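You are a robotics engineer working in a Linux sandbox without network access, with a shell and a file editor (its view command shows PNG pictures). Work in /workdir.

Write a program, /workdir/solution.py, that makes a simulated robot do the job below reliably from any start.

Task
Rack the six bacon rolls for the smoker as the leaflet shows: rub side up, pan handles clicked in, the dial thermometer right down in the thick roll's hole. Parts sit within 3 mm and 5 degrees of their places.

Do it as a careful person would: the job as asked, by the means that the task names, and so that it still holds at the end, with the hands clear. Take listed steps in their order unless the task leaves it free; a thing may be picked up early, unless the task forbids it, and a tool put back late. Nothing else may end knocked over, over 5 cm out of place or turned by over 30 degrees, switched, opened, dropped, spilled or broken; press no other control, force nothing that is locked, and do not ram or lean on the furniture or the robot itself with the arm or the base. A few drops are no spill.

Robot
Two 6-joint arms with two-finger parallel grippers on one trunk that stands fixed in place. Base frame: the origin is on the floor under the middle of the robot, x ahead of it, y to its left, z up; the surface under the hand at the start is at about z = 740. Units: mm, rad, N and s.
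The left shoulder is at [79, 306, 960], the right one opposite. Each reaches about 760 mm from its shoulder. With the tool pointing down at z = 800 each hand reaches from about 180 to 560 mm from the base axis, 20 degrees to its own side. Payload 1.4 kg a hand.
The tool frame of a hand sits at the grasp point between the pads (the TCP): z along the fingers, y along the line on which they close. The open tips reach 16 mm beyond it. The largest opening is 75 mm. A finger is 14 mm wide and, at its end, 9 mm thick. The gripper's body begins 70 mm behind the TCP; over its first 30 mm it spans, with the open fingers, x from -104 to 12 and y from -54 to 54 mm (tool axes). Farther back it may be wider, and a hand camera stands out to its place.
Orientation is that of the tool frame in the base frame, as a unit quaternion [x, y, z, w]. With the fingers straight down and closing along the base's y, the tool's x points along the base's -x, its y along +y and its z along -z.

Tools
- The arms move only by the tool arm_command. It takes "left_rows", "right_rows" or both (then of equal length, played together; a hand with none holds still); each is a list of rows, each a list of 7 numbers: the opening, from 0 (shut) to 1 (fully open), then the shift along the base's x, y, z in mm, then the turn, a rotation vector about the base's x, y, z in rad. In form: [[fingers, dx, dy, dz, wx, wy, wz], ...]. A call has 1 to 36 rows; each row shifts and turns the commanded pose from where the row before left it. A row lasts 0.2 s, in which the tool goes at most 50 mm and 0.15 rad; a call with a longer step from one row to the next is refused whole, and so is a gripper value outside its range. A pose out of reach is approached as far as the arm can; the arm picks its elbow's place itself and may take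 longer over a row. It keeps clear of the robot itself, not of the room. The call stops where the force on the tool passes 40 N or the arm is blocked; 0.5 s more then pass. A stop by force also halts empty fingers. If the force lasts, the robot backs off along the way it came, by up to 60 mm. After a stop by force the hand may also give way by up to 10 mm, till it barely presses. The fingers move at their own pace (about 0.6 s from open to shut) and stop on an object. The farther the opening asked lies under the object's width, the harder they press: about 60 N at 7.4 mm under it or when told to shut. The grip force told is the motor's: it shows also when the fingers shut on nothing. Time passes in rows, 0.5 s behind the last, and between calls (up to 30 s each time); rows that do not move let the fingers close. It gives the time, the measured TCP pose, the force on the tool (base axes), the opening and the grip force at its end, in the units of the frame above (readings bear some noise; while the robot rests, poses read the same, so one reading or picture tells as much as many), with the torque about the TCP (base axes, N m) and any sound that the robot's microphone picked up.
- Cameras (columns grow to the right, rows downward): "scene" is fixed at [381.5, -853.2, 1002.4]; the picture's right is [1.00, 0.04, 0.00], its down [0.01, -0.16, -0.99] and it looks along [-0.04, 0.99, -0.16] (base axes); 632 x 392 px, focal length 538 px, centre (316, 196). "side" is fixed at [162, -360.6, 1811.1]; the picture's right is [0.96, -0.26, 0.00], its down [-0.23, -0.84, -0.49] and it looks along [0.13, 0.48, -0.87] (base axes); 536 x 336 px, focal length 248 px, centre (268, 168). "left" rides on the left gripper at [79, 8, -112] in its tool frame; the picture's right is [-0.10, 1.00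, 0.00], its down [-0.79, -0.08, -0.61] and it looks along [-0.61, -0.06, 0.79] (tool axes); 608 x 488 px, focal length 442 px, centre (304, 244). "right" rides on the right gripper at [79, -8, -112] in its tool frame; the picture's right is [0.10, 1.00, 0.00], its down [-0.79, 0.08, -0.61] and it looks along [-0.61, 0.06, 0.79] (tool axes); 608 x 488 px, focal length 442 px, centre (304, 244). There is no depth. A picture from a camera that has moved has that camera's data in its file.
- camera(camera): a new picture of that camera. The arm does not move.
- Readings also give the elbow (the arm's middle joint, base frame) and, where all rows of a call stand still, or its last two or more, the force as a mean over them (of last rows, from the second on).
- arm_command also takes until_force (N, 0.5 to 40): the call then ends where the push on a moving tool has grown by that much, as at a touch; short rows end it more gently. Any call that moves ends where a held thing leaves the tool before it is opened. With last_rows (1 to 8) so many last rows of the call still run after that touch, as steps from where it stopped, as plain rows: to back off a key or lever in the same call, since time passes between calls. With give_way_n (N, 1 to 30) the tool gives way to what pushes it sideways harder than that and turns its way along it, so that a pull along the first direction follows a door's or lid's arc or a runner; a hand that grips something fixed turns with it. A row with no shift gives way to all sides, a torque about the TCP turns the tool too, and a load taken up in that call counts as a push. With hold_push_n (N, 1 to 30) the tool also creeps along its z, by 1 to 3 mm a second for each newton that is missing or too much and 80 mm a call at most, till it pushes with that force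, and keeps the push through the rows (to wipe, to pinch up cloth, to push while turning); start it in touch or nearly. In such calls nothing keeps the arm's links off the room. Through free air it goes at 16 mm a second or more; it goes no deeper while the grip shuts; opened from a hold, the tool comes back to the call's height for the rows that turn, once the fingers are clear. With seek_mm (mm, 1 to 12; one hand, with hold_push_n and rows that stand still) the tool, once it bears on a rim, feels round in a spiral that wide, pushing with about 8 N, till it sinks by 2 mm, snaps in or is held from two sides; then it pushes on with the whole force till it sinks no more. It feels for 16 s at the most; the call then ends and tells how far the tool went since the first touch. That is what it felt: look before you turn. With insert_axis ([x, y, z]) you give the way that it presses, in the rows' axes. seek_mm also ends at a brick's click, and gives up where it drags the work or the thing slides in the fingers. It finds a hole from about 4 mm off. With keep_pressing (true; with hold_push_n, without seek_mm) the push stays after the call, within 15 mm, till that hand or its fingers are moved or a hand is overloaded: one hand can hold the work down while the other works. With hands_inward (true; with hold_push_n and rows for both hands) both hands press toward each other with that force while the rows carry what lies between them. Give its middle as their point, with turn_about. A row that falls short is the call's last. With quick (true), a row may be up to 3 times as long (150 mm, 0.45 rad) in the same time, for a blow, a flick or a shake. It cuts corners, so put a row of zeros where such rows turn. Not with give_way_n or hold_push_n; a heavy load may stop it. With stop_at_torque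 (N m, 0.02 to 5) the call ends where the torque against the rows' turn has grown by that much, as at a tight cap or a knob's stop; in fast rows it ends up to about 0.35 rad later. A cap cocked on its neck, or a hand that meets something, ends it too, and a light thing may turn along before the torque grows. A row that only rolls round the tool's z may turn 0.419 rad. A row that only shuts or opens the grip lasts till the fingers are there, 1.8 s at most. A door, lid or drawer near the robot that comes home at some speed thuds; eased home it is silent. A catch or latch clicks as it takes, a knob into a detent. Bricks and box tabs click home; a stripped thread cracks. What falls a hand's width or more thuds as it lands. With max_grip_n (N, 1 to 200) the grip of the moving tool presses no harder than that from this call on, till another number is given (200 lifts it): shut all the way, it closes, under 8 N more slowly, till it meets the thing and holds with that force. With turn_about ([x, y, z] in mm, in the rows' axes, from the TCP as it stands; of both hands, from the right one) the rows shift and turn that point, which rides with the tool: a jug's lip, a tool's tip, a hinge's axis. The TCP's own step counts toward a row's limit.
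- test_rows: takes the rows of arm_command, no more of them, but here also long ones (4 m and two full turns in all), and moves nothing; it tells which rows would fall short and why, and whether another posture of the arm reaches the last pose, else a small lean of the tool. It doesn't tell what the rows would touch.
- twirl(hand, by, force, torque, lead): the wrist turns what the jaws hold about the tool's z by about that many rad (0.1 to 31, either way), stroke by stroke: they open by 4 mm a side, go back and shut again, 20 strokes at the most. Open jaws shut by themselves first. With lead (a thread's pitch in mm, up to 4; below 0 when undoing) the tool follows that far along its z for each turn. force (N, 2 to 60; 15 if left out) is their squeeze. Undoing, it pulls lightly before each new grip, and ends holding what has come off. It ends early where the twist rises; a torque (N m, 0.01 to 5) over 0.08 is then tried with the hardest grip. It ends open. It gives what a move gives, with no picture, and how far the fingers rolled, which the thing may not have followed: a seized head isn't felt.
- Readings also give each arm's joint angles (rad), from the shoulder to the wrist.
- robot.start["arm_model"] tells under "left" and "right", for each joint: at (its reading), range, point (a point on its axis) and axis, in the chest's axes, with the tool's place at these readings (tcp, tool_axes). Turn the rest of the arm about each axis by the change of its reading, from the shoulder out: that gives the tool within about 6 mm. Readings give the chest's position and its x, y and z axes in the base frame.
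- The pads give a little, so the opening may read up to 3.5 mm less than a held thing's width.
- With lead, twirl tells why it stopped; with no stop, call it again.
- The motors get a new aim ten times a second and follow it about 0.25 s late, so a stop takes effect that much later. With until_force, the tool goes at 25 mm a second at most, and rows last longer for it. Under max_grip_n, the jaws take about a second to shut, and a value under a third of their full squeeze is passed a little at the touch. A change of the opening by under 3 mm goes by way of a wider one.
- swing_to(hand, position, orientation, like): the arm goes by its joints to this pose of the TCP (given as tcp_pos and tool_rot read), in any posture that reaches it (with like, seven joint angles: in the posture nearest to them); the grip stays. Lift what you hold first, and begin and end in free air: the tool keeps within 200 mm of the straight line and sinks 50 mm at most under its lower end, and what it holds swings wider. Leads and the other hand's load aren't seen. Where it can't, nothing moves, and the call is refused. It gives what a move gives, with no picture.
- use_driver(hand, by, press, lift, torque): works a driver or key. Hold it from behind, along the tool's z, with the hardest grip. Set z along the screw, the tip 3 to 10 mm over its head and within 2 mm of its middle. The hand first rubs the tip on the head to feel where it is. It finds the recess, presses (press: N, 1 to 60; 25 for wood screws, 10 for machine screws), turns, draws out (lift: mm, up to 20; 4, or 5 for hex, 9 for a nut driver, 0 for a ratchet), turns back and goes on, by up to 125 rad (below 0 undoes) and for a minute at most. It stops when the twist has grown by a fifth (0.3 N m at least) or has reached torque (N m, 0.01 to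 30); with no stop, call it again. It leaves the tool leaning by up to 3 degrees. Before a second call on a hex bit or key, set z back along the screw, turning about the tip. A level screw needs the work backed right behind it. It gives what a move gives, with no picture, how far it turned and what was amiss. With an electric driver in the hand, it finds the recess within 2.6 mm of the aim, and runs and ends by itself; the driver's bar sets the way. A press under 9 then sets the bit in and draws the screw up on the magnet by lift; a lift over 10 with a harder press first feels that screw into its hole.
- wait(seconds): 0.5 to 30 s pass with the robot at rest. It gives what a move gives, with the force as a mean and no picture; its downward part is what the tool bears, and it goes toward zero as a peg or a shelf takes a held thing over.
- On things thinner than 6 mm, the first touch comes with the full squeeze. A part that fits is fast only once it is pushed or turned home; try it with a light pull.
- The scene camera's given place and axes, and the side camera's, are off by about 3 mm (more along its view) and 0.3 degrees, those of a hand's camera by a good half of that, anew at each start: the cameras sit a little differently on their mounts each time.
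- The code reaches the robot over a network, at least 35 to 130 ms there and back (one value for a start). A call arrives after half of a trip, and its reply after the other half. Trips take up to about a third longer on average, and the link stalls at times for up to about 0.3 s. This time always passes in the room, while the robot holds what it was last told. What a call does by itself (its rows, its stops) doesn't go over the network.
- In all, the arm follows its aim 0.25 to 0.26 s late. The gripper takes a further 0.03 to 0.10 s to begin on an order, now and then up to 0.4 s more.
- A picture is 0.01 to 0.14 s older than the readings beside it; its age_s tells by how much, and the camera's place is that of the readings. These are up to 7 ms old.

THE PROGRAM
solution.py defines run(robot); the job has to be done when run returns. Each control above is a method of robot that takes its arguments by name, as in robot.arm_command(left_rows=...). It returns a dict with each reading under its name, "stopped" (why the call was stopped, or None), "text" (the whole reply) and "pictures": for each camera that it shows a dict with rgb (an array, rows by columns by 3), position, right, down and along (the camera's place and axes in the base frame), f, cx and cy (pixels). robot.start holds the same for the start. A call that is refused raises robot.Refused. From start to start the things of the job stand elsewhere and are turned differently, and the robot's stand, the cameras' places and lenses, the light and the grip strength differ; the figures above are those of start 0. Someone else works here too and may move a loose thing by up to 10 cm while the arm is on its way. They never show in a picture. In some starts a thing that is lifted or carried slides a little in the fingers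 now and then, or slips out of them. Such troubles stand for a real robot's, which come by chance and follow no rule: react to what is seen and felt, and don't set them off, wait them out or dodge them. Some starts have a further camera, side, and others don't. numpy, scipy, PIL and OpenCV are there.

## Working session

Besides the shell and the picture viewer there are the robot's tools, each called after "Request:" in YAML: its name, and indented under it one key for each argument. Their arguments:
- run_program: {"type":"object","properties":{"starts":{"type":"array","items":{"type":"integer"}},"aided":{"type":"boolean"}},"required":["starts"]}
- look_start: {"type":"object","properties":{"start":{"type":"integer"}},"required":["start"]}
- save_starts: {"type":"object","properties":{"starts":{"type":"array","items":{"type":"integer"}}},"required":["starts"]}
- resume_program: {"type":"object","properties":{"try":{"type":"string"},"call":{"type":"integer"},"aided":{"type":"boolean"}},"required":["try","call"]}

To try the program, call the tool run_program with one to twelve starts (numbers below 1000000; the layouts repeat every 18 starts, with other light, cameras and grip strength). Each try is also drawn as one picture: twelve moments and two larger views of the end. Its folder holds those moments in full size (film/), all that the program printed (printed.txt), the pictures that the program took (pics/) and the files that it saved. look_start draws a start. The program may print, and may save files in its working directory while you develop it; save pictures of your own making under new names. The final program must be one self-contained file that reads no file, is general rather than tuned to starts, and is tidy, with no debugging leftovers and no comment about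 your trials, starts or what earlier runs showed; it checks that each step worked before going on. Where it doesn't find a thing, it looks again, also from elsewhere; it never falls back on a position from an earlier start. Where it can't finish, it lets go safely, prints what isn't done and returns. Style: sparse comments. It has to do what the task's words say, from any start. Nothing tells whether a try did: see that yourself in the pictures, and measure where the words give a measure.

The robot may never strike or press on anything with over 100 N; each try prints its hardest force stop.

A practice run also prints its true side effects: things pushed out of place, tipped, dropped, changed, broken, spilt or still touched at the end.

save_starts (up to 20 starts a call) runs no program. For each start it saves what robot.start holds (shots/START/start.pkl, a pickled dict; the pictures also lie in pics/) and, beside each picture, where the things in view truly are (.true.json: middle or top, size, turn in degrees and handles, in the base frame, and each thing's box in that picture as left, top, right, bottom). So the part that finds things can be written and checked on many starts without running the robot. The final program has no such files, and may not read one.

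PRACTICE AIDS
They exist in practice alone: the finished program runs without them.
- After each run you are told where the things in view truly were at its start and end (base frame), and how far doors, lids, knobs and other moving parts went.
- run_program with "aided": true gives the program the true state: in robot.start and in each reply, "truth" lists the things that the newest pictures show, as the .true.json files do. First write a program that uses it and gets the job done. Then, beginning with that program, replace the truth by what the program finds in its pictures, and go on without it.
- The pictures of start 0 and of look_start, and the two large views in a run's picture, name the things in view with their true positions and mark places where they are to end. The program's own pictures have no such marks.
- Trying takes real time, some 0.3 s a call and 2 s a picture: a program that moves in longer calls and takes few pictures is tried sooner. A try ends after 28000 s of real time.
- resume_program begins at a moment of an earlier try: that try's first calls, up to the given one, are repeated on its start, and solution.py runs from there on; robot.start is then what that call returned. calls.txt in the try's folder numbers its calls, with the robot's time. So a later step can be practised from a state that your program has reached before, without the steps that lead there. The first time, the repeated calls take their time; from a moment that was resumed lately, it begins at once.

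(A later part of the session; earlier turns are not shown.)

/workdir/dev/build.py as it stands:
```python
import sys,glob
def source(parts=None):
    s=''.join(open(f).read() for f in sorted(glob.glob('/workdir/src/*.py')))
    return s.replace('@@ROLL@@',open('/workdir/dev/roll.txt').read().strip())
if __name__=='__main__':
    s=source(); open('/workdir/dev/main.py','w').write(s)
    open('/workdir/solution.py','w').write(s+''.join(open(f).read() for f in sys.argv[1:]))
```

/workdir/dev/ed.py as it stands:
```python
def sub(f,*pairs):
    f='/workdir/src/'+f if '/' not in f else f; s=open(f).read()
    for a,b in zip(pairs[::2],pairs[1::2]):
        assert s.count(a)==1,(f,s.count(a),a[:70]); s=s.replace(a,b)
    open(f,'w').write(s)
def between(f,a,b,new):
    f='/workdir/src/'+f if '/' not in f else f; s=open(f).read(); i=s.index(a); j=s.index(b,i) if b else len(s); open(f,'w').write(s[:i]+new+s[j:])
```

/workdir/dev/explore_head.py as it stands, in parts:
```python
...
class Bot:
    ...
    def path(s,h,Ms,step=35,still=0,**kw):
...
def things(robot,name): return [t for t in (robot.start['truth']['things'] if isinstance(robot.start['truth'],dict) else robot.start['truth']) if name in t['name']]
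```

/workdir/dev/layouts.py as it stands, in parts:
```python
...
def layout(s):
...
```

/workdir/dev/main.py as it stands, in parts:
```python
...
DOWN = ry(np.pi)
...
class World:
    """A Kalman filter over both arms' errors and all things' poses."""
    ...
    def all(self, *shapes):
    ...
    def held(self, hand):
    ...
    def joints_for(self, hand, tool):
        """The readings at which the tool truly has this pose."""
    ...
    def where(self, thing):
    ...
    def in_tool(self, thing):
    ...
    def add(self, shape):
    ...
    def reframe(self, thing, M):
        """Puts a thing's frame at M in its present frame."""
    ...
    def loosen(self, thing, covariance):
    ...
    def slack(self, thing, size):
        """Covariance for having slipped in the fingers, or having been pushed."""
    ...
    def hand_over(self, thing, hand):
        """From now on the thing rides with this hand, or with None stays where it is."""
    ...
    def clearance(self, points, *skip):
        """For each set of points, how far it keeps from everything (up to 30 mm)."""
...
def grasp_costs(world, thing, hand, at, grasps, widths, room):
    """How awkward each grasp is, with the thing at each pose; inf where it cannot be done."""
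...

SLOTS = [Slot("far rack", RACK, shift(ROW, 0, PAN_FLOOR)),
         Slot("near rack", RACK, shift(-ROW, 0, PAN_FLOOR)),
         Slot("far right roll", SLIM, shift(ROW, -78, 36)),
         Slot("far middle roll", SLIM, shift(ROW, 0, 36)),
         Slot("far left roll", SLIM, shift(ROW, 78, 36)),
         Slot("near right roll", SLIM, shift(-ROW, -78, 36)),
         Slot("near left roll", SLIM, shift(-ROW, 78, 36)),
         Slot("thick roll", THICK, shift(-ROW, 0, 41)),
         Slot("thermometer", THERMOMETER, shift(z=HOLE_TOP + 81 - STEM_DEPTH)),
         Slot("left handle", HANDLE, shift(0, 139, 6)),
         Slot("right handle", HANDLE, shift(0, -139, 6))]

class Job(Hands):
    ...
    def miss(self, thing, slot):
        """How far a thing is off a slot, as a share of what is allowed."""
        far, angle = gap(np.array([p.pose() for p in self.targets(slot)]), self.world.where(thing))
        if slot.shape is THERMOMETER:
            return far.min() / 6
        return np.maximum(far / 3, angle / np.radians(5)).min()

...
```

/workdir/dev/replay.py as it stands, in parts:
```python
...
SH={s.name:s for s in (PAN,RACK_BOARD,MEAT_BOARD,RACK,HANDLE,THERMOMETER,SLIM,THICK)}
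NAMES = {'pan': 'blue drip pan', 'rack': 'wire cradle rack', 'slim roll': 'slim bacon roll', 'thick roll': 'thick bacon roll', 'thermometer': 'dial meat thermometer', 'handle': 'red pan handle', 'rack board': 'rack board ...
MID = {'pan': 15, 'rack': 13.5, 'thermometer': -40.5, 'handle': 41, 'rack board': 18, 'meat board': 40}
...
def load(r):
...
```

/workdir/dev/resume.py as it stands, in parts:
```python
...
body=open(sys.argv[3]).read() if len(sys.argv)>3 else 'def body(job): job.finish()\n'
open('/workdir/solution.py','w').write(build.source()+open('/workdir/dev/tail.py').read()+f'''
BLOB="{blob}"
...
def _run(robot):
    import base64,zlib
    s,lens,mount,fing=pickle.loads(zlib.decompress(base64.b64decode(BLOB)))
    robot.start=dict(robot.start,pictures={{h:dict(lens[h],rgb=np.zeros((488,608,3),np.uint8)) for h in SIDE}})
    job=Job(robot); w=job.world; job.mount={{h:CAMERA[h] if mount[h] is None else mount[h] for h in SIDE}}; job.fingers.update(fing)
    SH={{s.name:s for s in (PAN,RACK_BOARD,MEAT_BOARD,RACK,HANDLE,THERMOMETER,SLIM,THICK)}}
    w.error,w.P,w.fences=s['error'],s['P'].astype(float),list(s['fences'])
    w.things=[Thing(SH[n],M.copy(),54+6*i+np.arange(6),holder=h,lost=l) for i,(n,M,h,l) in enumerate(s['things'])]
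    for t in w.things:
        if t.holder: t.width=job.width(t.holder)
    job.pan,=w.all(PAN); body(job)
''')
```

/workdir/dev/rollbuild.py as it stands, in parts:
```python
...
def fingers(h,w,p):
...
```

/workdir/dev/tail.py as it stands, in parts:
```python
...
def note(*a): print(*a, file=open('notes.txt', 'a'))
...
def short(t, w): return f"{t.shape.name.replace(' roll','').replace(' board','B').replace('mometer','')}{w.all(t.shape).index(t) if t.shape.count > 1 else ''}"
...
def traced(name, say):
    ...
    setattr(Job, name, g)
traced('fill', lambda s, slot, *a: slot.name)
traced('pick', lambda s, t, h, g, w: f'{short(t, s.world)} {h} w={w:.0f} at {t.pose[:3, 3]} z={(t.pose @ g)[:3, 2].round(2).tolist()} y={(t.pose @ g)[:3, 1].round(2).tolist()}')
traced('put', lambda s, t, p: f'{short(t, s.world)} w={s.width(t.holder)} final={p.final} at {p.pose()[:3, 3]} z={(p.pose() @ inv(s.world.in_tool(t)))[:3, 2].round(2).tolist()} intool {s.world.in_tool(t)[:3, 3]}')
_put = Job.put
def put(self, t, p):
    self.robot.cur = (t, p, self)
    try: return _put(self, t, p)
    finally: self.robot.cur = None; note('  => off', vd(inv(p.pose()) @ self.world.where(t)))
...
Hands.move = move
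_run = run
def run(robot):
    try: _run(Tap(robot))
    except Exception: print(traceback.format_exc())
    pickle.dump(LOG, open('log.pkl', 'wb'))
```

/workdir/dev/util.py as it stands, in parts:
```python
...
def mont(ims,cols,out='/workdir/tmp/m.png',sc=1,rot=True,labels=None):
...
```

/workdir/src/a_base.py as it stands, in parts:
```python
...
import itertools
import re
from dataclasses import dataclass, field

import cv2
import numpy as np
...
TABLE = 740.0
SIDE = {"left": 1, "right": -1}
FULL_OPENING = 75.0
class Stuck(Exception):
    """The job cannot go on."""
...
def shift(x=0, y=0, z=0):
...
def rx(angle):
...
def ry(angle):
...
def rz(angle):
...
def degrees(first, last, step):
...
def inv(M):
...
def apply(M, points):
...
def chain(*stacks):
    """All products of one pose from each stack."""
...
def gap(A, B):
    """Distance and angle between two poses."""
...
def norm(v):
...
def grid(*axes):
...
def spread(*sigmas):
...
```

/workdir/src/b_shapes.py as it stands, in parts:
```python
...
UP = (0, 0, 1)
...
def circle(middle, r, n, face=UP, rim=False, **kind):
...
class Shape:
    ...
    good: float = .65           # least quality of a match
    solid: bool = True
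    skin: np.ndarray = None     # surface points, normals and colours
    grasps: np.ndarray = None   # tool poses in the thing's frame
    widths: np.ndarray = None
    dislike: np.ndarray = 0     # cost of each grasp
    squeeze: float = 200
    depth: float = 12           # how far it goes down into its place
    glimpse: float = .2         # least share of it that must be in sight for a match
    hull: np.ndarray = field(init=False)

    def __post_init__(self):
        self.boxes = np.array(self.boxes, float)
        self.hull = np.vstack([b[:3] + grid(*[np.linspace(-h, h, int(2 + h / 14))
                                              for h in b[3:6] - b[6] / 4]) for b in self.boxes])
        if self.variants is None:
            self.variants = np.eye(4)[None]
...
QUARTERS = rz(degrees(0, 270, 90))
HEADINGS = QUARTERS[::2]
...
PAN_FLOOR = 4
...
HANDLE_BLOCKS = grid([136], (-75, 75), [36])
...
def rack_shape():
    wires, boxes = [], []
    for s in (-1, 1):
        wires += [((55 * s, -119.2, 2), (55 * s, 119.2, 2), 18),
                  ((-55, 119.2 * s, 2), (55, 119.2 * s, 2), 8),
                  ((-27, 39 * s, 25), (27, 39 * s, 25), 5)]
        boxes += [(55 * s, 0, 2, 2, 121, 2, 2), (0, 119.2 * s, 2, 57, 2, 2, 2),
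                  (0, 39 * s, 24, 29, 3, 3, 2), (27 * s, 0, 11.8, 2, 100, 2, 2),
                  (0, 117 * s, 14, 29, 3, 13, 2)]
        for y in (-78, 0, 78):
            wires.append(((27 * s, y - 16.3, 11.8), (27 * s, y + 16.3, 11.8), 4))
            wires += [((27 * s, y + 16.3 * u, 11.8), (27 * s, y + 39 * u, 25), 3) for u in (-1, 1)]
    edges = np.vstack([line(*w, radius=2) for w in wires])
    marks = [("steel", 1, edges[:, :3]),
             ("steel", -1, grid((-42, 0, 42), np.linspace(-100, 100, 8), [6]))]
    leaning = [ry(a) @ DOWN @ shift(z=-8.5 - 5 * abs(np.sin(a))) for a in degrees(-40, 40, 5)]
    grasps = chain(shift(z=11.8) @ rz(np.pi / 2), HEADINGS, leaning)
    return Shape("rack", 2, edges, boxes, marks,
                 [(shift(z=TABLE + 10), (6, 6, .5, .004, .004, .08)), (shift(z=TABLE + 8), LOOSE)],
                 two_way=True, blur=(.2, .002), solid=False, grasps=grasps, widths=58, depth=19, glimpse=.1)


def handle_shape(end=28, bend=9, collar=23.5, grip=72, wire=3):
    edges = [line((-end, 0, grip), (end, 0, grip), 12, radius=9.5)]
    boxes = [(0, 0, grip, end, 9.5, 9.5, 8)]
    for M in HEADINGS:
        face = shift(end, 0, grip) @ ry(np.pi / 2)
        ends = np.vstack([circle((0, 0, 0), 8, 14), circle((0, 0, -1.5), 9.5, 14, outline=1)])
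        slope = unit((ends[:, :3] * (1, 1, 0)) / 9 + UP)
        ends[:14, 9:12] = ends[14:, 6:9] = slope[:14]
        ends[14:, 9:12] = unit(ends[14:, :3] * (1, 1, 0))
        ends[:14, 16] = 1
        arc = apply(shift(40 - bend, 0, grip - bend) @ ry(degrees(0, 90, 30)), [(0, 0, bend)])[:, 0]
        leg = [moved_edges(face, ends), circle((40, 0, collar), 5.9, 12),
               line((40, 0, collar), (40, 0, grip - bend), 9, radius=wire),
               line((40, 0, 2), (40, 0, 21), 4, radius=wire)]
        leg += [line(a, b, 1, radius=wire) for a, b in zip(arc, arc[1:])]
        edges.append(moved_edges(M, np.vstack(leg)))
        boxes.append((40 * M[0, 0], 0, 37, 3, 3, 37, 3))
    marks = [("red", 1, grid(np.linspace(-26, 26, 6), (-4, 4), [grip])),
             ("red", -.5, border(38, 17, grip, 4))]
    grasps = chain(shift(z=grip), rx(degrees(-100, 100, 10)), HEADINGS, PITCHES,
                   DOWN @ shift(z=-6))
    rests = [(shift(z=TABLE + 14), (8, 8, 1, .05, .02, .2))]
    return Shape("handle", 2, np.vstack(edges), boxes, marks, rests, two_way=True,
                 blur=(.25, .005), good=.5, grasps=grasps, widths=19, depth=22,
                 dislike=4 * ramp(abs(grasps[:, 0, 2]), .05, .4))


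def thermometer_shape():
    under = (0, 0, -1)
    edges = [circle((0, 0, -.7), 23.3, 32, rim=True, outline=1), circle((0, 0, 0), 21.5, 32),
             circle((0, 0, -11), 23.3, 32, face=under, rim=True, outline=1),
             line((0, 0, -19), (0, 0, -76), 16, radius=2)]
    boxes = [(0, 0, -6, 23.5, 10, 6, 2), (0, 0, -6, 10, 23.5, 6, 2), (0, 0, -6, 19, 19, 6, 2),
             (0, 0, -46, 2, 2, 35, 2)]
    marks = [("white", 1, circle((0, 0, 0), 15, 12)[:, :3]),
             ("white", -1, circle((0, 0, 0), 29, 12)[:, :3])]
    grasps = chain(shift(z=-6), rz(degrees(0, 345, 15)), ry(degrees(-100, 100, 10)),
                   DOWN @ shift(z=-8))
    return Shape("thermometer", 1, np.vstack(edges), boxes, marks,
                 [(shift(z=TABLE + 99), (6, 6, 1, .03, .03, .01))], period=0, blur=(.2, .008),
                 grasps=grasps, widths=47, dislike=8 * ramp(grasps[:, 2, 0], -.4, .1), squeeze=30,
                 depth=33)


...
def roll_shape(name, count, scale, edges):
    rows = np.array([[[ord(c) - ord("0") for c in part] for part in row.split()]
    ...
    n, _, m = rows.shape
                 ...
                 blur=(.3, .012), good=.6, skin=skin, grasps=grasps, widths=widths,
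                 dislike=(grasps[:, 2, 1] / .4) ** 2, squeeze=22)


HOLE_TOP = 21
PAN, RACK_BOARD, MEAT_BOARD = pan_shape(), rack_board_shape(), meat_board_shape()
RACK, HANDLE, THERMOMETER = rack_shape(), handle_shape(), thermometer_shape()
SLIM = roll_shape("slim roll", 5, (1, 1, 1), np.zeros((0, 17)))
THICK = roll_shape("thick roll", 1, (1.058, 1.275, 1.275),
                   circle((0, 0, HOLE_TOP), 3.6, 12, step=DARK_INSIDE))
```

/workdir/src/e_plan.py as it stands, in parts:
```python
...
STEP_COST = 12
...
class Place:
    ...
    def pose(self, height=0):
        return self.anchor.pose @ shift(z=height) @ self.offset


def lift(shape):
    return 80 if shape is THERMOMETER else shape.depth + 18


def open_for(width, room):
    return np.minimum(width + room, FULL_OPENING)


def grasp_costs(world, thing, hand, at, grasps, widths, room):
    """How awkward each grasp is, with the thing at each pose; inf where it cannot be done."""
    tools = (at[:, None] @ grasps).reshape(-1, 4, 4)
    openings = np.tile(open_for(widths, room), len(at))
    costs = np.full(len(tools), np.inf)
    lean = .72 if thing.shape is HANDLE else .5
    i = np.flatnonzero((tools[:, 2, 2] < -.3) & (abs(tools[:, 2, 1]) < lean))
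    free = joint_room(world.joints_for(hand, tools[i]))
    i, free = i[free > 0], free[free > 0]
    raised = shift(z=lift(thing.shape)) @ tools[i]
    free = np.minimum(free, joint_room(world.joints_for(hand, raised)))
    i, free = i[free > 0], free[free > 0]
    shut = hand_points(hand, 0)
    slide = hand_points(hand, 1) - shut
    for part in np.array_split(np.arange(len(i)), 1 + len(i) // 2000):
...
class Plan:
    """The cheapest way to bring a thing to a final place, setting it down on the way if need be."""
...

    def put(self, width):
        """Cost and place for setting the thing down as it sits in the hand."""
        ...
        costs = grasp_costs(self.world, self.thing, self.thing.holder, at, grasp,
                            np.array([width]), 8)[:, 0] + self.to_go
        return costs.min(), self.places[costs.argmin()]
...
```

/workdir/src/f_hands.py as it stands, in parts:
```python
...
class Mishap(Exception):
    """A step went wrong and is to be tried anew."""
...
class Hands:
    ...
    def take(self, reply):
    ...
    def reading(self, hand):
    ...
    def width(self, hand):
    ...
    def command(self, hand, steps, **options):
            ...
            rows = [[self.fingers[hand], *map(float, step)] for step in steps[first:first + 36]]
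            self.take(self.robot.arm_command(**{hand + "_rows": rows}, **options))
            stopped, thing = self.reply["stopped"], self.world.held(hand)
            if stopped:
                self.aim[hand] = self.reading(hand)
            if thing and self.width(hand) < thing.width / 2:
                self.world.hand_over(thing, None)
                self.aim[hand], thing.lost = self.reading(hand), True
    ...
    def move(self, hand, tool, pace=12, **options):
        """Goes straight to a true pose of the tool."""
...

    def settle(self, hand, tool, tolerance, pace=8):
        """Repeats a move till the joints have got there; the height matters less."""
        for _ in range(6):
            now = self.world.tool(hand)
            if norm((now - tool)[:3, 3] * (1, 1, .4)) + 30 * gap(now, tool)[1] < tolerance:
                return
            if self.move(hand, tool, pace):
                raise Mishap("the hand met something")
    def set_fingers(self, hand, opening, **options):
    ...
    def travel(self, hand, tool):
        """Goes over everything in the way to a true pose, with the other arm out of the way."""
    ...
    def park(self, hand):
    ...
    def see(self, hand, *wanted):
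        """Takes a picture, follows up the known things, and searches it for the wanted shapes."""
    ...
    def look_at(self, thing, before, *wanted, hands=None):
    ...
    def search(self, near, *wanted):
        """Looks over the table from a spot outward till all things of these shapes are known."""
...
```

View /workdir/start0/pics/000_side.png

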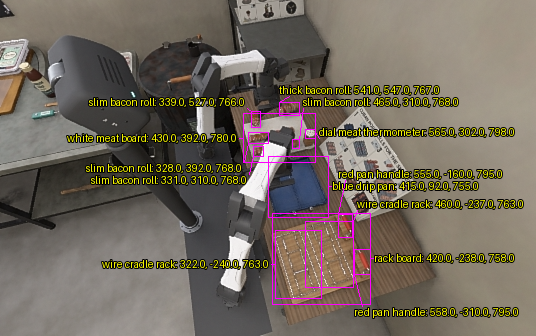

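```bash
cd /workdir && cat > src/g_job.py <<'E'


# ---------------------------------------------------------------- picking and placing

ROLLS = (SLIM, THICK)


def kin(shape):
    return ROLLS if shape in ROLLS else (shape,)


class Worker(Hands):
    def locate(self, thing):
        """Looks at a thing from other sides, and searches for it if it is not there."""
        before, last = [], thing.pose
        for _ in range(2):
            if thing.lost or self.look_at(thing, before):
                break
        else:
            thing.lost = True
        if thing.lost:
            self.search(last[:3, 3], kin(thing.shape))

    def approach(self, hand, goal, *things):
        """Travels to goal() and makes sure that the things which it rests on are still there."""
        first = goal()
        self.travel(hand, first)
        seen = self.see(hand)
        found = any(seen.get(thing) for thing in things)
        if not found:
            self.locate(things[0])
        far, angle = gap(first, goal())
        if far > 20 or angle > .2:
            raise Mishap(f"the {things[0].shape.name} has moved")
        if not found:
            self.travel(hand, goal())
            self.see(hand)

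    def watch(self, hand, thing):
        if self.see(hand).get(thing) is False:
            thing.lost = True
            raise Mishap(f"the {thing.shape.name} is gone")

    def pick(self, thing, hand, grasp, width):
        world, shape = self.world, thing.shape
        self.fingers[hand] = open_for(width, 14) / FULL_OPENING
        self.approach(hand, lambda: thing.pose @ grasp @ shift(z=-70), thing)
        for distance in (25, 0):
            self.settle(hand, thing.pose @ grasp @ shift(z=-distance), 2)
            self.watch(hand, thing)
        self.settle(hand, thing.pose @ grasp, 1.2)
        self.set_fingers(hand, 0, max_grip_n=shape.squeeze)
        if abs(self.width(hand) + 1.5 - width) > 3 + width / 6:
            self.set_fingers(hand, open_for(width, 14))
            thing.lost = True
            raise Mishap(f"missed the {shape.name}")
        up = thing.pose[:3, 2] if shape.plugs and thing.pose[2, 2] > .9 else np.array(UP)
        world.hand_over(thing, hand)
        thing.width = self.width(hand)
        if self.move(hand, pose(p=lift(shape) * up) @ world.tool(hand), pace=6):
            raise Mishap(f"the {shape.name} is caught")
        world.loosen(thing, world.slack(thing, 1) + spread([1] * 3, [.03] * 3))
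        self.see(hand)

    def tool_over(self, thing, place, height):
        return place.pose(height) @ inv(self.world.in_tool(thing))

    def off(self, thing, place):
        """How far the thing's feet are beside their place, and how far above it."""
        miss = apply(inv(place.anchor.pose) @ self.world.where(thing), place.feet(thing.shape))
        miss -= apply(place.offset, place.feet(thing.shape))
        return norm(miss[:, :2]).max(), miss[:, 2].mean()

    def line_up(self, thing, place, height, tolerance):
        for _ in range(3):
            feet = apply(self.world.in_tool(thing), place.feet(thing.shape))
            self.settle(thing.holder, self.tool_over(thing, place, height), .8 * tolerance, feet)
            self.watch(thing.holder, place.anchor)
            aside, above = self.off(thing, place)
            if aside < tolerance and abs(above - height) < 2.5:
                return

    def lower(self, thing, place, height):
        """Goes down without correcting for what stops it. Gives the height that it got to."""
        self.move(thing.holder, self.tool_over(thing, place, height), pace=3, touching=True)
        return self.off(thing, place)[1]

    def lay(self, thing, place):
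        """Sets a thing down on its place; True if it is there."""
        for tolerance in (1.3, 1.5, 1.8, 2.5) if place.final else (8,):
            self.line_up(thing, place, 3.5, tolerance)
            self.lower(thing, place, -2)
            self.world.loosen(thing, self.world.slack(thing, .2))
            self.see(thing.holder)
            aside, above = self.off(thing, place)
            if aside < tolerance and above < 3:
                return True
        return above < 3

    def plug(self, thing, place):
        """Pushes a thing's pins right down into their holes; True if that worked."""
        depth = thing.shape.depth
        for _ in range(3):
            self.line_up(thing, place, depth + 4, 1)
            self.sounds.clear()
            if self.lower(thing, place, depth - 8) < depth - 3.5:
                for push in (-5, -9, -13):
                    down = self.lower(thing, place, push) < 1.5
                    if self.clicked() if thing.shape is HANDLE else down:
                        return True
            self.move(thing.holder, self.tool_over(thing, place, depth + 8), pace=4)
            self.world.loosen(thing, self.world.slack(thing, 1))
            self.see(thing.holder)
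        return False

    def clicked(self):
        return self.sounds[-1:] == ["snap"]

    def put(self, thing, place, *landmarks):
        world, shape, hand = self.world, thing.shape, thing.holder
        world.loosen(thing, world.slack(thing, .5))
        self.approach(hand, lambda: self.tool_over(thing, place, shape.depth + 30), place.anchor,
                      *landmarks)
        if shape.plugs and place.offset[2, 2] > .9:
            seated = self.plug(thing, place)
        else:
            if shape is RACK:
                self.line_up(thing, place, shape.depth + 4, 1.8)
            seated = self.lay(thing, place)
        if not seated:
            raise Mishap(f"the {shape.name} does not go down")
        self.let_go(hand)

    def let_go(self, hand):
        thing, tool = self.world.held(hand), self.world.tool(hand)
        self.world.hand_over(thing, None)
        self.set_fingers(hand, max(self.width(hand) + 11, 40))
        self.move(hand, tool @ shift(z=-60), pace=8)
        self.world.loosen(thing, self.world.slack(thing, .7))
        if not self.see(hand).get(thing):
            self.locate(thing)

    def back_off(self):
        for hand in SIDE.keys() - self.parked:
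            tool = self.world.tool(hand)
            if tool[2, 3] < TABLE + 150:
                with suppress(Mishap):
                    away = shift(z=40) @ tool if self.world.held(hand) else tool @ shift(z=-50)
                    self.move(hand, away, pace=8)


# ---------------------------------------------------------------- the job

ROW = 60.4


@dataclass(eq=False)
class Slot:
    name: str
    shape: Shape
    offset: np.ndarray          # in the pan, or for the thermometer in the thick roll


SLOTS = [Slot("far rack", RACK, shift(ROW, 0, PAN_FLOOR)),
         Slot("near rack", RACK, shift(-ROW, 0, PAN_FLOOR)),
         Slot("far right roll", SLIM, shift(ROW, -78, 36)),
         Slot("far middle roll", SLIM, shift(ROW, 0, 36)),
         Slot("far left roll", SLIM, shift(ROW, 78, 36)),
         Slot("near right roll", SLIM, shift(-ROW, -78, 36)),
         Slot("near left roll", SLIM, shift(-ROW, 78, 36)),
         Slot("thick roll", THICK, shift(-ROW, 0, 41)),
         Slot("thermometer", THERMOMETER, shift(z=HOLE_TOP + 81 - THERMOMETER.depth)),
         Slot("left handle", HANDLE, shift(0, 139, 8)),
         Slot("right handle", HANDLE, shift(0, -139, 8))]


class Job(Worker):
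    def __init__(self, robot):
        super().__init__(robot)
        self.done, self.tries = {}, Counter()

    @property
    def pan(self):
        return self.world.all(PAN)[0]

    def survey(self):
        world = self.world
        for hand in SIDE:
            self.park(hand)
        self.search(np.array([420, 0]), [PAN])
        self.face_pan()
        # The leaflet leans back behind the pan.
        world.fences.append((np.array([[100, 0, 150, 100, 380, 150, 0]], float),
                             shift(*self.pan.pose[:2, 3], TABLE) @ shift(200) @ ry(.45)))
        for hand, wanted in (("left", ([MEAT_BOARD], ROLLS, [THERMOMETER])),
                             ("right", ([RACK_BOARD], [RACK], [HANDLE]))):
            before, matched = [], 0
            while matched < 2 and len(before) < 8:
                matched += bool(self.look_at(self.pan, before, [PAN], hands=[hand]))
            self.search(self.pan.pose[:2, 3] + (0, 330 * SIDE[hand]), *wanted)

    def face_pan(self):
        if self.pan.pose[0, 0] < 0:
            self.world.reframe(self.pan, rz(np.pi))

    def targets(self, slot, final=True):
        if slot.shape is THERMOMETER:
            roll, = self.world.all(THICK)
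            return [Place(roll, slot.offset @ M) for M in rz(degrees(0, 345, 15))]
        return [Place(self.pan, slot.offset @ M, final) for M in HEADINGS[:1 + slot.shape.two_way]]

    def spare_places(self, thing, slot):
        """Where a thing can be set down, to be taken anew or by the other hand."""
        world, shape = self.world, thing.shape
        places = [place for other in SLOTS if shape.two_way and other.shape is shape
                  and other is not slot and other not in self.done
                  for place in self.targets(other, final=False)]
        board, = world.all(RACK_BOARD if shape.two_way else MEAT_BOARD)
        if shape is HANDLE:
            offsets = chain(pose(p=HANDLE_BLOCKS - (0, 0, 22)), QUARTERS[1::2])
            others = [t.pose[:3, 3] for t in world.all(HANDLE) if t is not thing]
            return places + [Place(board, M, False) for M in offsets
                             if norm(others - (board.pose @ M)[:3, 3]).min() > 60]
        return places + free_places(world, thing, board)

    def plan(self, thing, slot, choose):
        """The choice from a plan, without setting the thing down on the way if that is easy."""
        choice = choose(Plan(self.world, thing, self.targets(slot)))
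        if choice[0] > 2 * STEP_COST:
            places = self.targets(slot) + self.spare_places(thing, slot)
            choice = choose(Plan(self.world, thing, places))
        return choice

    def miss(self, thing, slot):
        """How far a thing is off a slot, as a share of what is allowed."""
        far, angle = gap(np.array([p.pose() for p in self.targets(slot)]), self.world.where(thing))
        if slot.shape is THERMOMETER:
            return far.min() / 6
        return np.maximum(far / 3, angle / np.radians(5)).min()

    def in_place(self, thing, slot):
        """Whether a thing sits well enough; in doubt, it is looked at from other sides."""
        limit, before = min(.7 + .08 * self.tries[slot], 1.1), []
        while limit < self.miss(thing, slot) < 2 and len(before) < 2:
            if self.look_at(thing, before) is None:
                break
        return self.miss(thing, slot) < limit

    def take_for(self, slot):
        world = self.world
        loose = [t for t in world.all(slot.shape) if t not in self.done.values()]
        in_pan = [t for t in loose if abs((inv(self.pan.pose) @ t.pose)[:2, 3]).max() < 160]
        picks = {t: Plan(world, t, self.targets(slot)).pick() for t in in_pan or loose}
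        for thing in sorted(picks, key=lambda t: picks[t][0]):
            cost, *how = self.plan(thing, slot, Plan.pick)
            if cost < np.inf:
                return self.pick(thing, *how)
        raise Stuck(f"found no way to bring the {slot.name} to its place")

    def work_on(self, slot):
        for thing in self.world.things:
            if thing.lost:
                self.locate(thing)
        self.face_pan()
        if not any(t.holder for t in self.world.things):
            self.take_for(slot)
        thing, = (t for t in self.world.things if t.holder)
        cost, place = self.plan(thing, slot, Plan.put)
        if cost == np.inf:
            raise Stuck(f"found no place for the {slot.name}")
        landmarks = self.done.values() if place.anchor is self.pan else ()
        self.put(thing, place, *landmarks)
        if place.final and (thing.shape is not HANDLE or self.clicked()):
            if self.in_place(thing, slot):
                self.done[slot] = thing

    def finish(self):
        while open_slots := [slot for slot in SLOTS if slot not in self.done]:
            slot = open_slots[0]
            if self.tries[slot] >= 12:
                raise Stuck(f"too many tries at the {slot.name}")
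            try:
                self.work_on(slot)
            except Mishap as mishap:
                print(f"{slot.name}: {mishap}")
                self.back_off()
            self.tries[slot] += 1


def run(robot):
    job = Job(robot)
    try:
        job.survey()
        job.finish()
    except Stuck as why:
        print(f"Stopped: {why}. Not done:", ", ".join(s.name for s in SLOTS if s not in job.done))
    for hand in SIDE:
        job.park(hand)
E
python - <<'E'
import sys; sys.path.insert(0,'dev')
from ed import *
sub('a_base.py','import re\nfrom dataclasses','import re\nfrom collections import Counter\nfrom contextlib import suppress\nfrom dataclasses')
sub('b_shapes.py','''    glimpse: float = .2 ''','''    plugs: bool = False         # it has pins that go into holes
    stances: np.ndarray = None  # turns in which it can be laid on a board
    glimpse: float = .2 ''',
'grasps=grasps, widths=58, depth=19, glimpse=.1)','grasps=grasps, widths=58, depth=19,\n                 stances=np.eye(4)[None], glimpse=.1)',
'widths=19, depth=22,\n','widths=19, depth=21.5, plugs=True,\n',
'                 depth=33)','                 depth=32.5, plugs=True, stances=chain(ry(1.86), rz(degrees(0, 0, 15))))',
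'dislike=(grasps[:, 2, 1] / .4) ** 2, squeeze=22)','dislike=(grasps[:, 2, 1] / .4) ** 2, squeeze=22,\n                 stances=rx(np.radians([0, 18, -18, 77, -77, 125, -125])))')
sub('e_plan.py','''        return self.anchor.pose @ shift(z=height) @ self.offset
''','''        return self.anchor.pose @ shift(z=height) @ self.offset

    def feet(self, shape):
        heights = shape.hull @ self.offset[2, :3]
        return shape.hull[heights < heights.min() + 3]


def free_places(world, thing, board):
    """Places at the roomiest spots on a board."""
    shape = thing.shape
    points = shape.hull if shape.skin is None else shape.skin[:, :3]
    spots = grid(np.arange(-105, 106, 15), np.arange(-60, 61, 15), [12])
    reach = np.ptp(shape.hull, axis=0).max() / 2
    rings = np.vstack([circle((0, 0, 30), r, 16)[:, :3] for r in np.arange(10, reach + 30, 15)])
    around = apply(board.pose, (spots[:, None] + rings).reshape(-1, 1, 3))
    room = world.clearance(around, thing).reshape(len(spots), -1).mean(1) - norm(spots) / 300
    offsets = []
    for _ in range(3):
        spot = spots[room.argmax()]
        room[norm(spots - spot) < 70] = -np.inf
        for M in chain(rz(degrees(0, 315, 45)), shape.stances):
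            offsets.append(shift(*spot[:2], 10 - (points @ M[2, :3]).min()) @ M)
    clear = world.clearance(apply(board.pose @ shift(z=12) @ offsets, shape.hull), thing)
    return [Place(board, M, False, 3 * (M[2, 2] < .99)) for M, c in zip(offsets, clear) if c > 8]
''','''    def put(self, width):''','''    def put(self):''','np.array([width]), 8)','np.array([self.thing.width + 2]), 8)')
sub('f_hands.py','''    def settle(self, hand, tool, tolerance, pace=8):
        """Repeats a move till the joints have got there; the height matters less."""
        for _ in range(6):
            now = self.world.tool(hand)
            if norm((now - tool)[:3, 3] * (1, 1, .4)) + 30 * gap(now, tool)[1] < tolerance:
                return
            if self.move(hand, tool, pace):''','''    def settle(self, hand, tool, tolerance, points=np.zeros((1, 3))):
        """Repeats a move till these points of the tool are there; their height matters less."""
        for _ in range(6):
            now = self.world.tool(hand)
            miss = norm((apply(now, points) - apply(tool, points)) * (1, 1, .4)).max()
            if miss < tolerance and gap(now, tool)[1] < .02:
                return
            if self.move(hand, tool, 8):''',
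'''            self.take(self.robot.arm_command(**{hand + "_rows": rows}, **options))
''','''            try:
                self.take(self.robot.arm_command(**{hand + "_rows": rows}, **options))
            except self.robot.Refused as refusal:
                self.aim[hand] = self.reading(hand)
                raise Mishap(str(refusal)) from None
''')
sub('/workdir/dev/tail.py',"traced('fill', lambda s, slot, *a: slot.name)","traced('work_on', lambda s, slot, *a: slot.name)\ntraced('locate', lambda s, t: short(t, s.world))\ntraced('back_off', lambda s: '')",
"traced('put', lambda s, t, p:","traced('put', lambda s, t, p, *a:",
"def put(self, t, p):","def put(self, t, p, *a):","return _put(self, t, p)","return _put(self, t, p, *a)",
"_run = run\n","_run = run\ndef Mishap_init(s, *a): note('MISHAP', *a); Exception.__init__(s, *a)\nMishap.__init__ = Mishap_init\n")
sub('/workdir/dev/resume.py',"job.pan,=w.all(PAN); body(job)","""job.done={{sl:t for sl in SLOTS for t in w.all(sl.shape) if not t.holder and not t.lost and job.miss(t,sl)<1}}
    body(job)""")
E
cat > tmp/plan1.py <<'E'
import sys; sys.path.insert(0,'/workdir/dev')
from replay import *
from layouts import layout
def truepose(t,name):
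    M=shift(*t['centre'])@rz(np.radians(t['yaw']+90))
    if name in('slim roll','thick roll') and t['tilt']>3: M=M@rx(np.radians(t['tilt'])*sgn)
    if name=='thermometer' and t['tilt']>30: M=shift(*t['centre'])@ry(np.radians(t['tilt']))
    return M@shift(z=-MID.get(name,0))
def make(s):
    o=layout(s); j=Job.__new__(Job); j.world=w=World(); j.done={}; j.tries=Counter()
    for n,sh in SH.items():
        for t in o.get(NAMES[n],[]): w.add(sh).pose=truepose(t,n)
    if not w.all(RACK_BOARD): w.add(RACK_BOARD).pose=shift(*(np.mean([t.pose[:2,3] for t in w.all(RACK)],0)+(29,0)),740)
    w.fences.append((np.array([[100, 0, 150, 100, 380, 150, 0]], float),shift(*j.pan.pose[:2, 3], TABLE) @ shift(200) @ ry(.45)))
    return j
sgn=1
if __name__=='__main__':
  for s in map(int,sys.argv[1:]):
    j=make(s); w=j.world; out=[]; t0=time.time()
    def pick(t,h,g,wd): w.joints[h]=w.joints_for(h,t.pose@g); w.hand_over(t,h); t.width=wd-2; j.h=h
    j.pick=pick
    for slot in SLOTS:
        for k in range(5):
            try: j.take_for(slot)
            except Stuck: out.append('STUCK'); t=[t for t in w.all(slot.shape) if t not in j.done.values()][0]; t.pose=j.targets(slot)[0].pose(); break
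            t=w.held(j.h); c,p=j.plan(t,slot,Plan.put); t.holder=None; t.pose=p.pose(); out.append(f'{j.h[0]}{c:.0f}'+('' if p.final else '>'))
            if p.final: break
        j.done[slot]=t
    print(s,' '.join(out),f'{time.time()-t0:.0f}s')
E
python tmp/plan1.py $(seq 0 17)
```

```text
0 r2 r1 l3 l2 l2 l3 l3 STUCK l0 r4 r1 18s
1 r2 r1 l3 l3 l2 l2 l3 l18> l3 l0 r2 r1 33s
2 r1 r1 l3 l2 l2 l2 l3 l3 l0 r2 r0 15s
3 r1 r1 l2 l2 l2 l2 l3 l3 l0 r2 r0 15s
4 r1 r1 l3 l2 l2 l2 l3 l3 l0 r2 r0 15s
5 r1 r1 l4 l3 l2 l3 l3 l15> l3 l0 r0 r0 29s
6 l2 r1 l3 l2 l2 l2 l3 l15> l3 l0 r4 r1 26s
7 r1 r1 r3 l3 l2 l3 l3 l3 l0 r0 r0 17s
8 r2 r1 l4 l3 l3 l3 l2 l15> l3 l1 r2 r1 29s
9 r2 r1 l4 l3 l3 l3 l15> l2 l3 l1 r2 r1 35s
10 r1 r1 l3 l2 l2 l2 l3 l3 l0 r2 r0 15s
11 r19> l2 r1 l4 l3 l3 l3 l3 l16> l3 l2 r5 r3 18s
12 r1 r1 l4 l3 l2 l2 l3 STUCK l0 r2 r1 19s
13 r1 r1 r4 l3 l3 l3 l2 l3 l0 r1 r1 11s
14 r2 r1 l4 l3 l3 l3 l15> l2 l16> l3 l1 r3 r1 40s
15 r1 r1 l4 l3 l2 l2 l3 l15> l3 STUCK r2 r0 24s
16 r17> l2 r2 l4 l3 l3 l3 l15> l2 STUCK l2 r8 r2 24s
17 r1 r1 l4 l3 l2 l2 l3 l3 l0 r2 r1 11s
```

```bash
cd /workdir && cat > tmp/plan2.py <<'E'
import sys; sys.path.insert(0,'/workdir/tmp')
import plan1; from plan1 import *
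for s in (0,12,16):
  for sg in (1,-1):
    plan1.sgn=sg; j=make(s); w=j.world; t,=w.all(THICK)
    for k,sl in enumerate(SLOTS[:7]):
        u=[u for u in w.all(sl.shape) if u not in j.done.values()][0]; u.pose=j.targets(sl)[0].pose(); j.done[sl]=u
    c=grasp_costs(w,t,'left',t.pose[None],THICK.grasps,THICK.widths,14)[0]; ok=np.isfinite(c); G=THICK.grasps[ok]
    print(s,sg,ok.sum(),'rel roll',np.unique(np.degrees(np.arctan2(-G[:,1,2],-G[:,2,2])).round()).tolist(),'pitch',np.unique(np.degrees(np.arcsin(G[:,0,2])).round()).tolist())
    P=j.targets(SLOTS[7])+j.spare_places(t,SLOTS[7]); pl=Plan(w,t,P); print(len(P),np.isfinite(pl.to_go).sum(),pl.pick()[0])
E
python tmp/plan2.py; grep -h "thick" runs/010_start{0,12,16}/notes.txt | tail -12 | cut -c1-200
```

```text
0 1 22 rel roll [38.0, 45.0, 52.0, 53.0, 60.0] pitch [15.0, 23.0, 30.0, 38.0, 45.0, 53.0]
121 73 inf
0 -1 22 rel roll [-45.0, -38.0, -30.0, -23.0, -22.0] pitch [15.0, 23.0, 30.0, 38.0, 45.0, 53.0]
121 73 26.883814038734066
12 1 43 rel roll [60.0, 67.0, 68.0, 75.0, 82.0, 90.0, 97.0, 98.0, 105.0] pitch [-53.0, -45.0, -38.0, -30.0, -23.0, -15.0, -8.0, -0.0]
121 73 inf
12 -1 44 rel roll [-98.0, -90.0, -83.0, -82.0, -75.0, -68.0, -60.0, -53.0, -52.0] pitch [-53.0, -45.0, -38.0, -30.0, -23.0, -15.0, -8.0, -0.0]
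121 73 inf
16 1 12 rel roll [60.0, 68.0, 75.0, 82.0] pitch [30.0, 38.0, 45.0, 53.0]
121 73 inf
16 -1 15 rel roll [-98.0, -90.0, -82.0, -75.0, -68.0] pitch [23.0, 30.0, 38.0, 45.0, 53.0]
121 73 inf
 #16 l 8.8s slim0 0.83/1.0* (14.7,28.4,-4.9;2,3), slim1 0.85/1.0** (9.3,27.1,0.5;3,2), slim2 0.81/1.0* (10.0,20.2,2.0;2,0), thick 0.79/1.0* (9.7,39.3,-1.0;5,-5), ther 0.77/0.9 (10.8,29.6,0.6;0,1)
 #18 l 3.5s pan 0.84/0.4, slim0 0.83/0.8 (1.4,-2.1,-0.7;1,2), slim1 0.85/1.0 (0.0,-2.2,0.4;1,1), slim2 0.84/0.7 (0.2,-3.6,-0.3;1,1), thick 0.83/1.0** (-0.1,0.0,1.9;3,-2), slim3 0.82/0.8* (2.2,-1.5,-5.
 #22 l 0.7s slim0 0.79/0.4, slim1 0.79/0.6, thick 0.79/1.0 (-0.1,0.7,0.1;3,-2), ther 0.77/0.8
 #13 l 11.0s meatB 0.85/0.6* (-17.5,4.7,-0.0;3,0), slim0 0.85/1.0* (-16.6,-0.3,10.9;4,1), slim1 0.88/1.0* (-17.7,6.3,5.7;3,2), slim2 0.84/1.0 (-12.9,2.3,10.8;4,2), slim3 0.87/1.0* (-13.6,6.9,4.2;3,4),
```

```bash
cd /workdir && cat > tmp/xs.py <<'E'
import sys; sys.path.insert(0,'/workdir/dev')
from replay import *
P=THICK.skin[:,:3]; print(P.min(0),P.max(0)); P=P[abs(P[:,0])<25]
for a in range(-180,181,10):
    h=P@rx(np.radians(a))[2,:3]; y=P@rx(np.radians(a))[1,:3]; print(a,f'{-h.min():.1f}/{np.ptp(y):.0f}',end='; ')
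for r in ('010_start0','010_start12','010_start16'):
    L=load(r)
    for n,M,h,l in L['sees'][-1]['post']['things']:
        if n=='thick roll': print('\n',r,M[:3,3],'roll',np.degrees(np.arctan2(M[2,1],M[2,2])).round(),'head',np.degrees(np.arctan2(M[1,0],M[0,0])).round())
E
python tmp/xs.py; ls runs/008_start15/pics | head -50 | tr '\n' ' '
```

```text
[-56.92 -26.76 -22.39] [50.38 26.9  23.01]
-180 23.0/52; -170 22.7/53; -160 22.4/53; -150 23.8/53; -140 24.5/51; -130 25.2/49; -120 25.5/48; -110 26.2/47; -100 26.5/45; -90 26.9/45; -80 27.3/45; -70 27.0/45; -60 26.3/48; -50 25.3/50; -40 23.6/52; -30 22.3/52; -20 21.9/53; -10 21.5/53; 0 21.5/52; 10 21.9/53; 20 22.4/53; 30 24.1/53; 40 25.8/51; 50 26.7/49; 60 26.8/48; 70 26.9/47; 80 26.3/45; 90 25.4/45; 100 25.9/45; 110 26.5/45; 120 26.3/48; 130 26.0/50; 140 25.7/52; 150 25.3/52; 160 24.6/53; 170 23.7/53; 180 23.0/52; 
 010_start0 [531.39 570.28 768.07] roll -37.0 head 16.0

 010_start12 [521.39 517.   755.98] roll 83.0 head 176.0
000_left.json 000_left.png 000_right.json 000_right.png 000_scene.json 000_scene.png 000_side.json 000_side.png 003_left.json 003_left.png 006_left.json 006_left.png 008_left.json 008_left.png 011_left.json 011_left.png 013_left.json 013_left.png 016_left.json 016_left.png 018_left.json 018_left.png 021_left.json 021_left.png 024_left.json 024_left.png 026_left.json 026_left.png 029_left.json 029_left.png 031_left.json 031_left.png 
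```

```bash
cd /workdir && python - <<'E'
import sys; sys.path.insert(0,'dev')
from ed import *
sub('b_shapes.py','[0, 18, -18, 77, -77, 125, -125]','[0, 18, -18, 38, -38, 85, -85, 130, -130]')
E
python tmp/plan1.py 12 16; python - <<'E'
import sys; sys.path.insert(0,'/workdir/dev')
from util import *
import glob
fs=sorted(glob.glob('/workdir/runs/008_start15/pics/0[0-3]*_left.png'))
mont([cv2.imread(f) for f in fs[:12]],4,sc=.6,labels=[f[-12:] for f in fs])
E
```

```text
12 r1 r1 l4 l3 l2 l2 l3 STUCK l0 r2 r1 21s
16 r17> l2 r2 l4 l3 l3 l3 l15> l2 STUCK l2 r8 r2 31s
```

View /workdir/tmp/m.png

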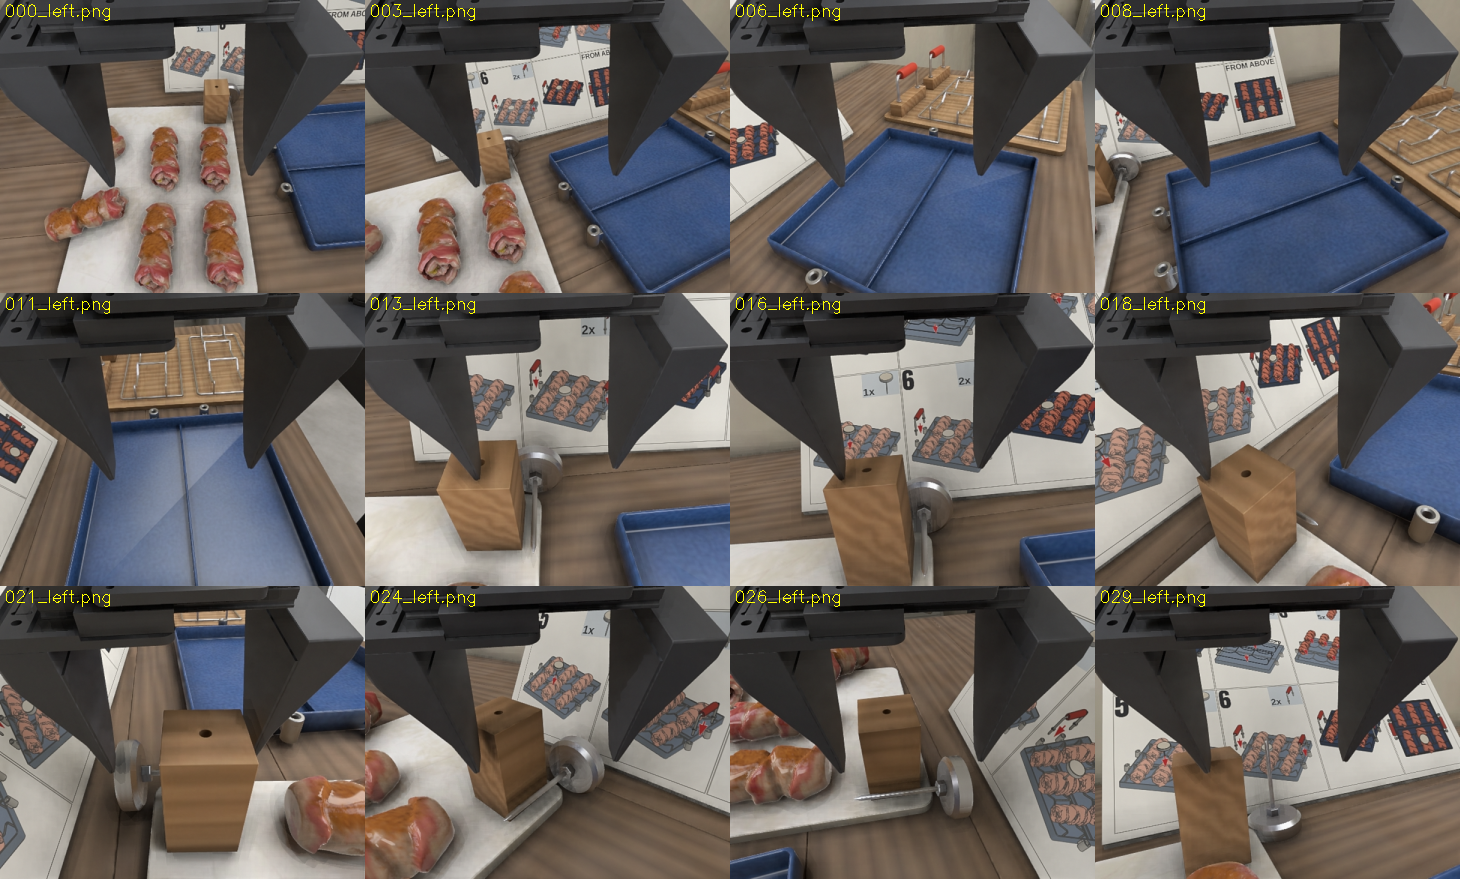

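```bash
cd /workdir && cat > tmp/plan2.py <<'E'
import sys; sys.path.insert(0,'/workdir/tmp')
import plan1; from plan1 import *
for s,sg in ((12,1),(16,-1)):
    plan1.sgn=sg; j=make(s); w=j.world; t,=w.all(THICK)
    for k,sl in enumerate(SLOTS[:7]):
        u=[u for u in w.all(sl.shape) if u not in j.done.values()][0]; u.pose=j.targets(sl)[0].pose(); j.done[sl]=u
    P=j.targets(SLOTS[7])+j.spare_places(t,SLOTS[7]); pl=Plan(w,t,P); print(len(P),np.isfinite(pl.to_go).sum(),pl.pick()[0])
    G=np.tile(THICK.grasps,(2,1,1)); rel=np.degrees(np.arctan2(-G[:,1,2],-G[:,2,2])).round(); ro=np.array([np.degrees(np.arctan2(p.offset[2,1],p.offset[2,2])) for p in P]).round()
    for a in np.unique(ro): print(a,(ro==a).sum(),np.unique(rel[np.isfinite(pl.costs[ro==a]).any(0)]).tolist(),pl.to_go[ro==a].min())
E
python tmp/plan2.py
```

```text
121 73 inf
-85.0 24 [-112.0, -105.0, -98.0, -90.0, -83.0, -82.0, -75.0, -68.0, -67.0, -60.0] inf
-18.0 24 [-38.0, -30.0, -23.0, -22.0, -15.0, -8.0, -7.0, -0.0] 22.18197963773632
0.0 25 [-15.0, -8.0, -7.0, -0.0, 7.0, 8.0, 15.0] 0.0
18.0 24 [-0.0, 7.0, 8.0, 15.0, 22.0, 23.0, 30.0, 38.0] 22.685206818722108
85.0 24 [60.0, 67.0, 68.0, 75.0, 82.0, 83.0, 90.0, 97.0, 98.0, 105.0, 112.0] inf
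121 73 inf
-85.0 24 [-112.0, -105.0, -98.0, -90.0, -83.0, -82.0, -75.0, -68.0, -67.0, -60.0] inf
-18.0 24 [-38.0, -30.0, -23.0, -22.0, -15.0, -8.0, -7.0, -0.0] 22.18197963773632
0.0 25 [-15.0, -8.0, -7.0, -0.0, 7.0, 8.0, 15.0] 0.0
18.0 24 [-0.0, 7.0, 8.0, 15.0, 22.0, 23.0, 30.0, 38.0] 22.685206818722108
85.0 24 [60.0, 67.0, 68.0, 75.0, 82.0, 90.0, 97.0, 98.0, 105.0, 112.0] inf
```

```bash
cd /workdir && python - <<'E'
import sys; sys.path.insert(0,'dev')
from ed import *
sub('e_plan.py','shape.skin[:, :3]\n','shape.skin[::7, :3]\n','@ offsets, shape.hull), thing)','@ offsets, points), thing)')
sub('b_shapes.py','chain(ry(1.86), rz(degrees(0, 0, 15)))','chain(ry(1.86), rz(degrees(0, 330, 30)))','ry(degrees(-100, 100, 10)),\n                   DOWN @ shift(z=-8)','ry(degrees(-130, 130, 10)),\n                   DOWN @ shift(z=-8)')
E
python tmp/plan1.py 12 16 15; python dev/build.py dev/tail.py
```

```text
12 r1 r1 l4 l3 l2 l2 l3 l46> l23> l15> l3 l0 r2 r1 97s
16 r17> l2 r2 l4 l3 l3 l3 l15> l2 l73> l45> l23> l15> l3 l2 r8 r2 99s
15 r1 r1 l4 l3 l2 l2 l3 l15> l3 STUCK r2 r0 40s
```

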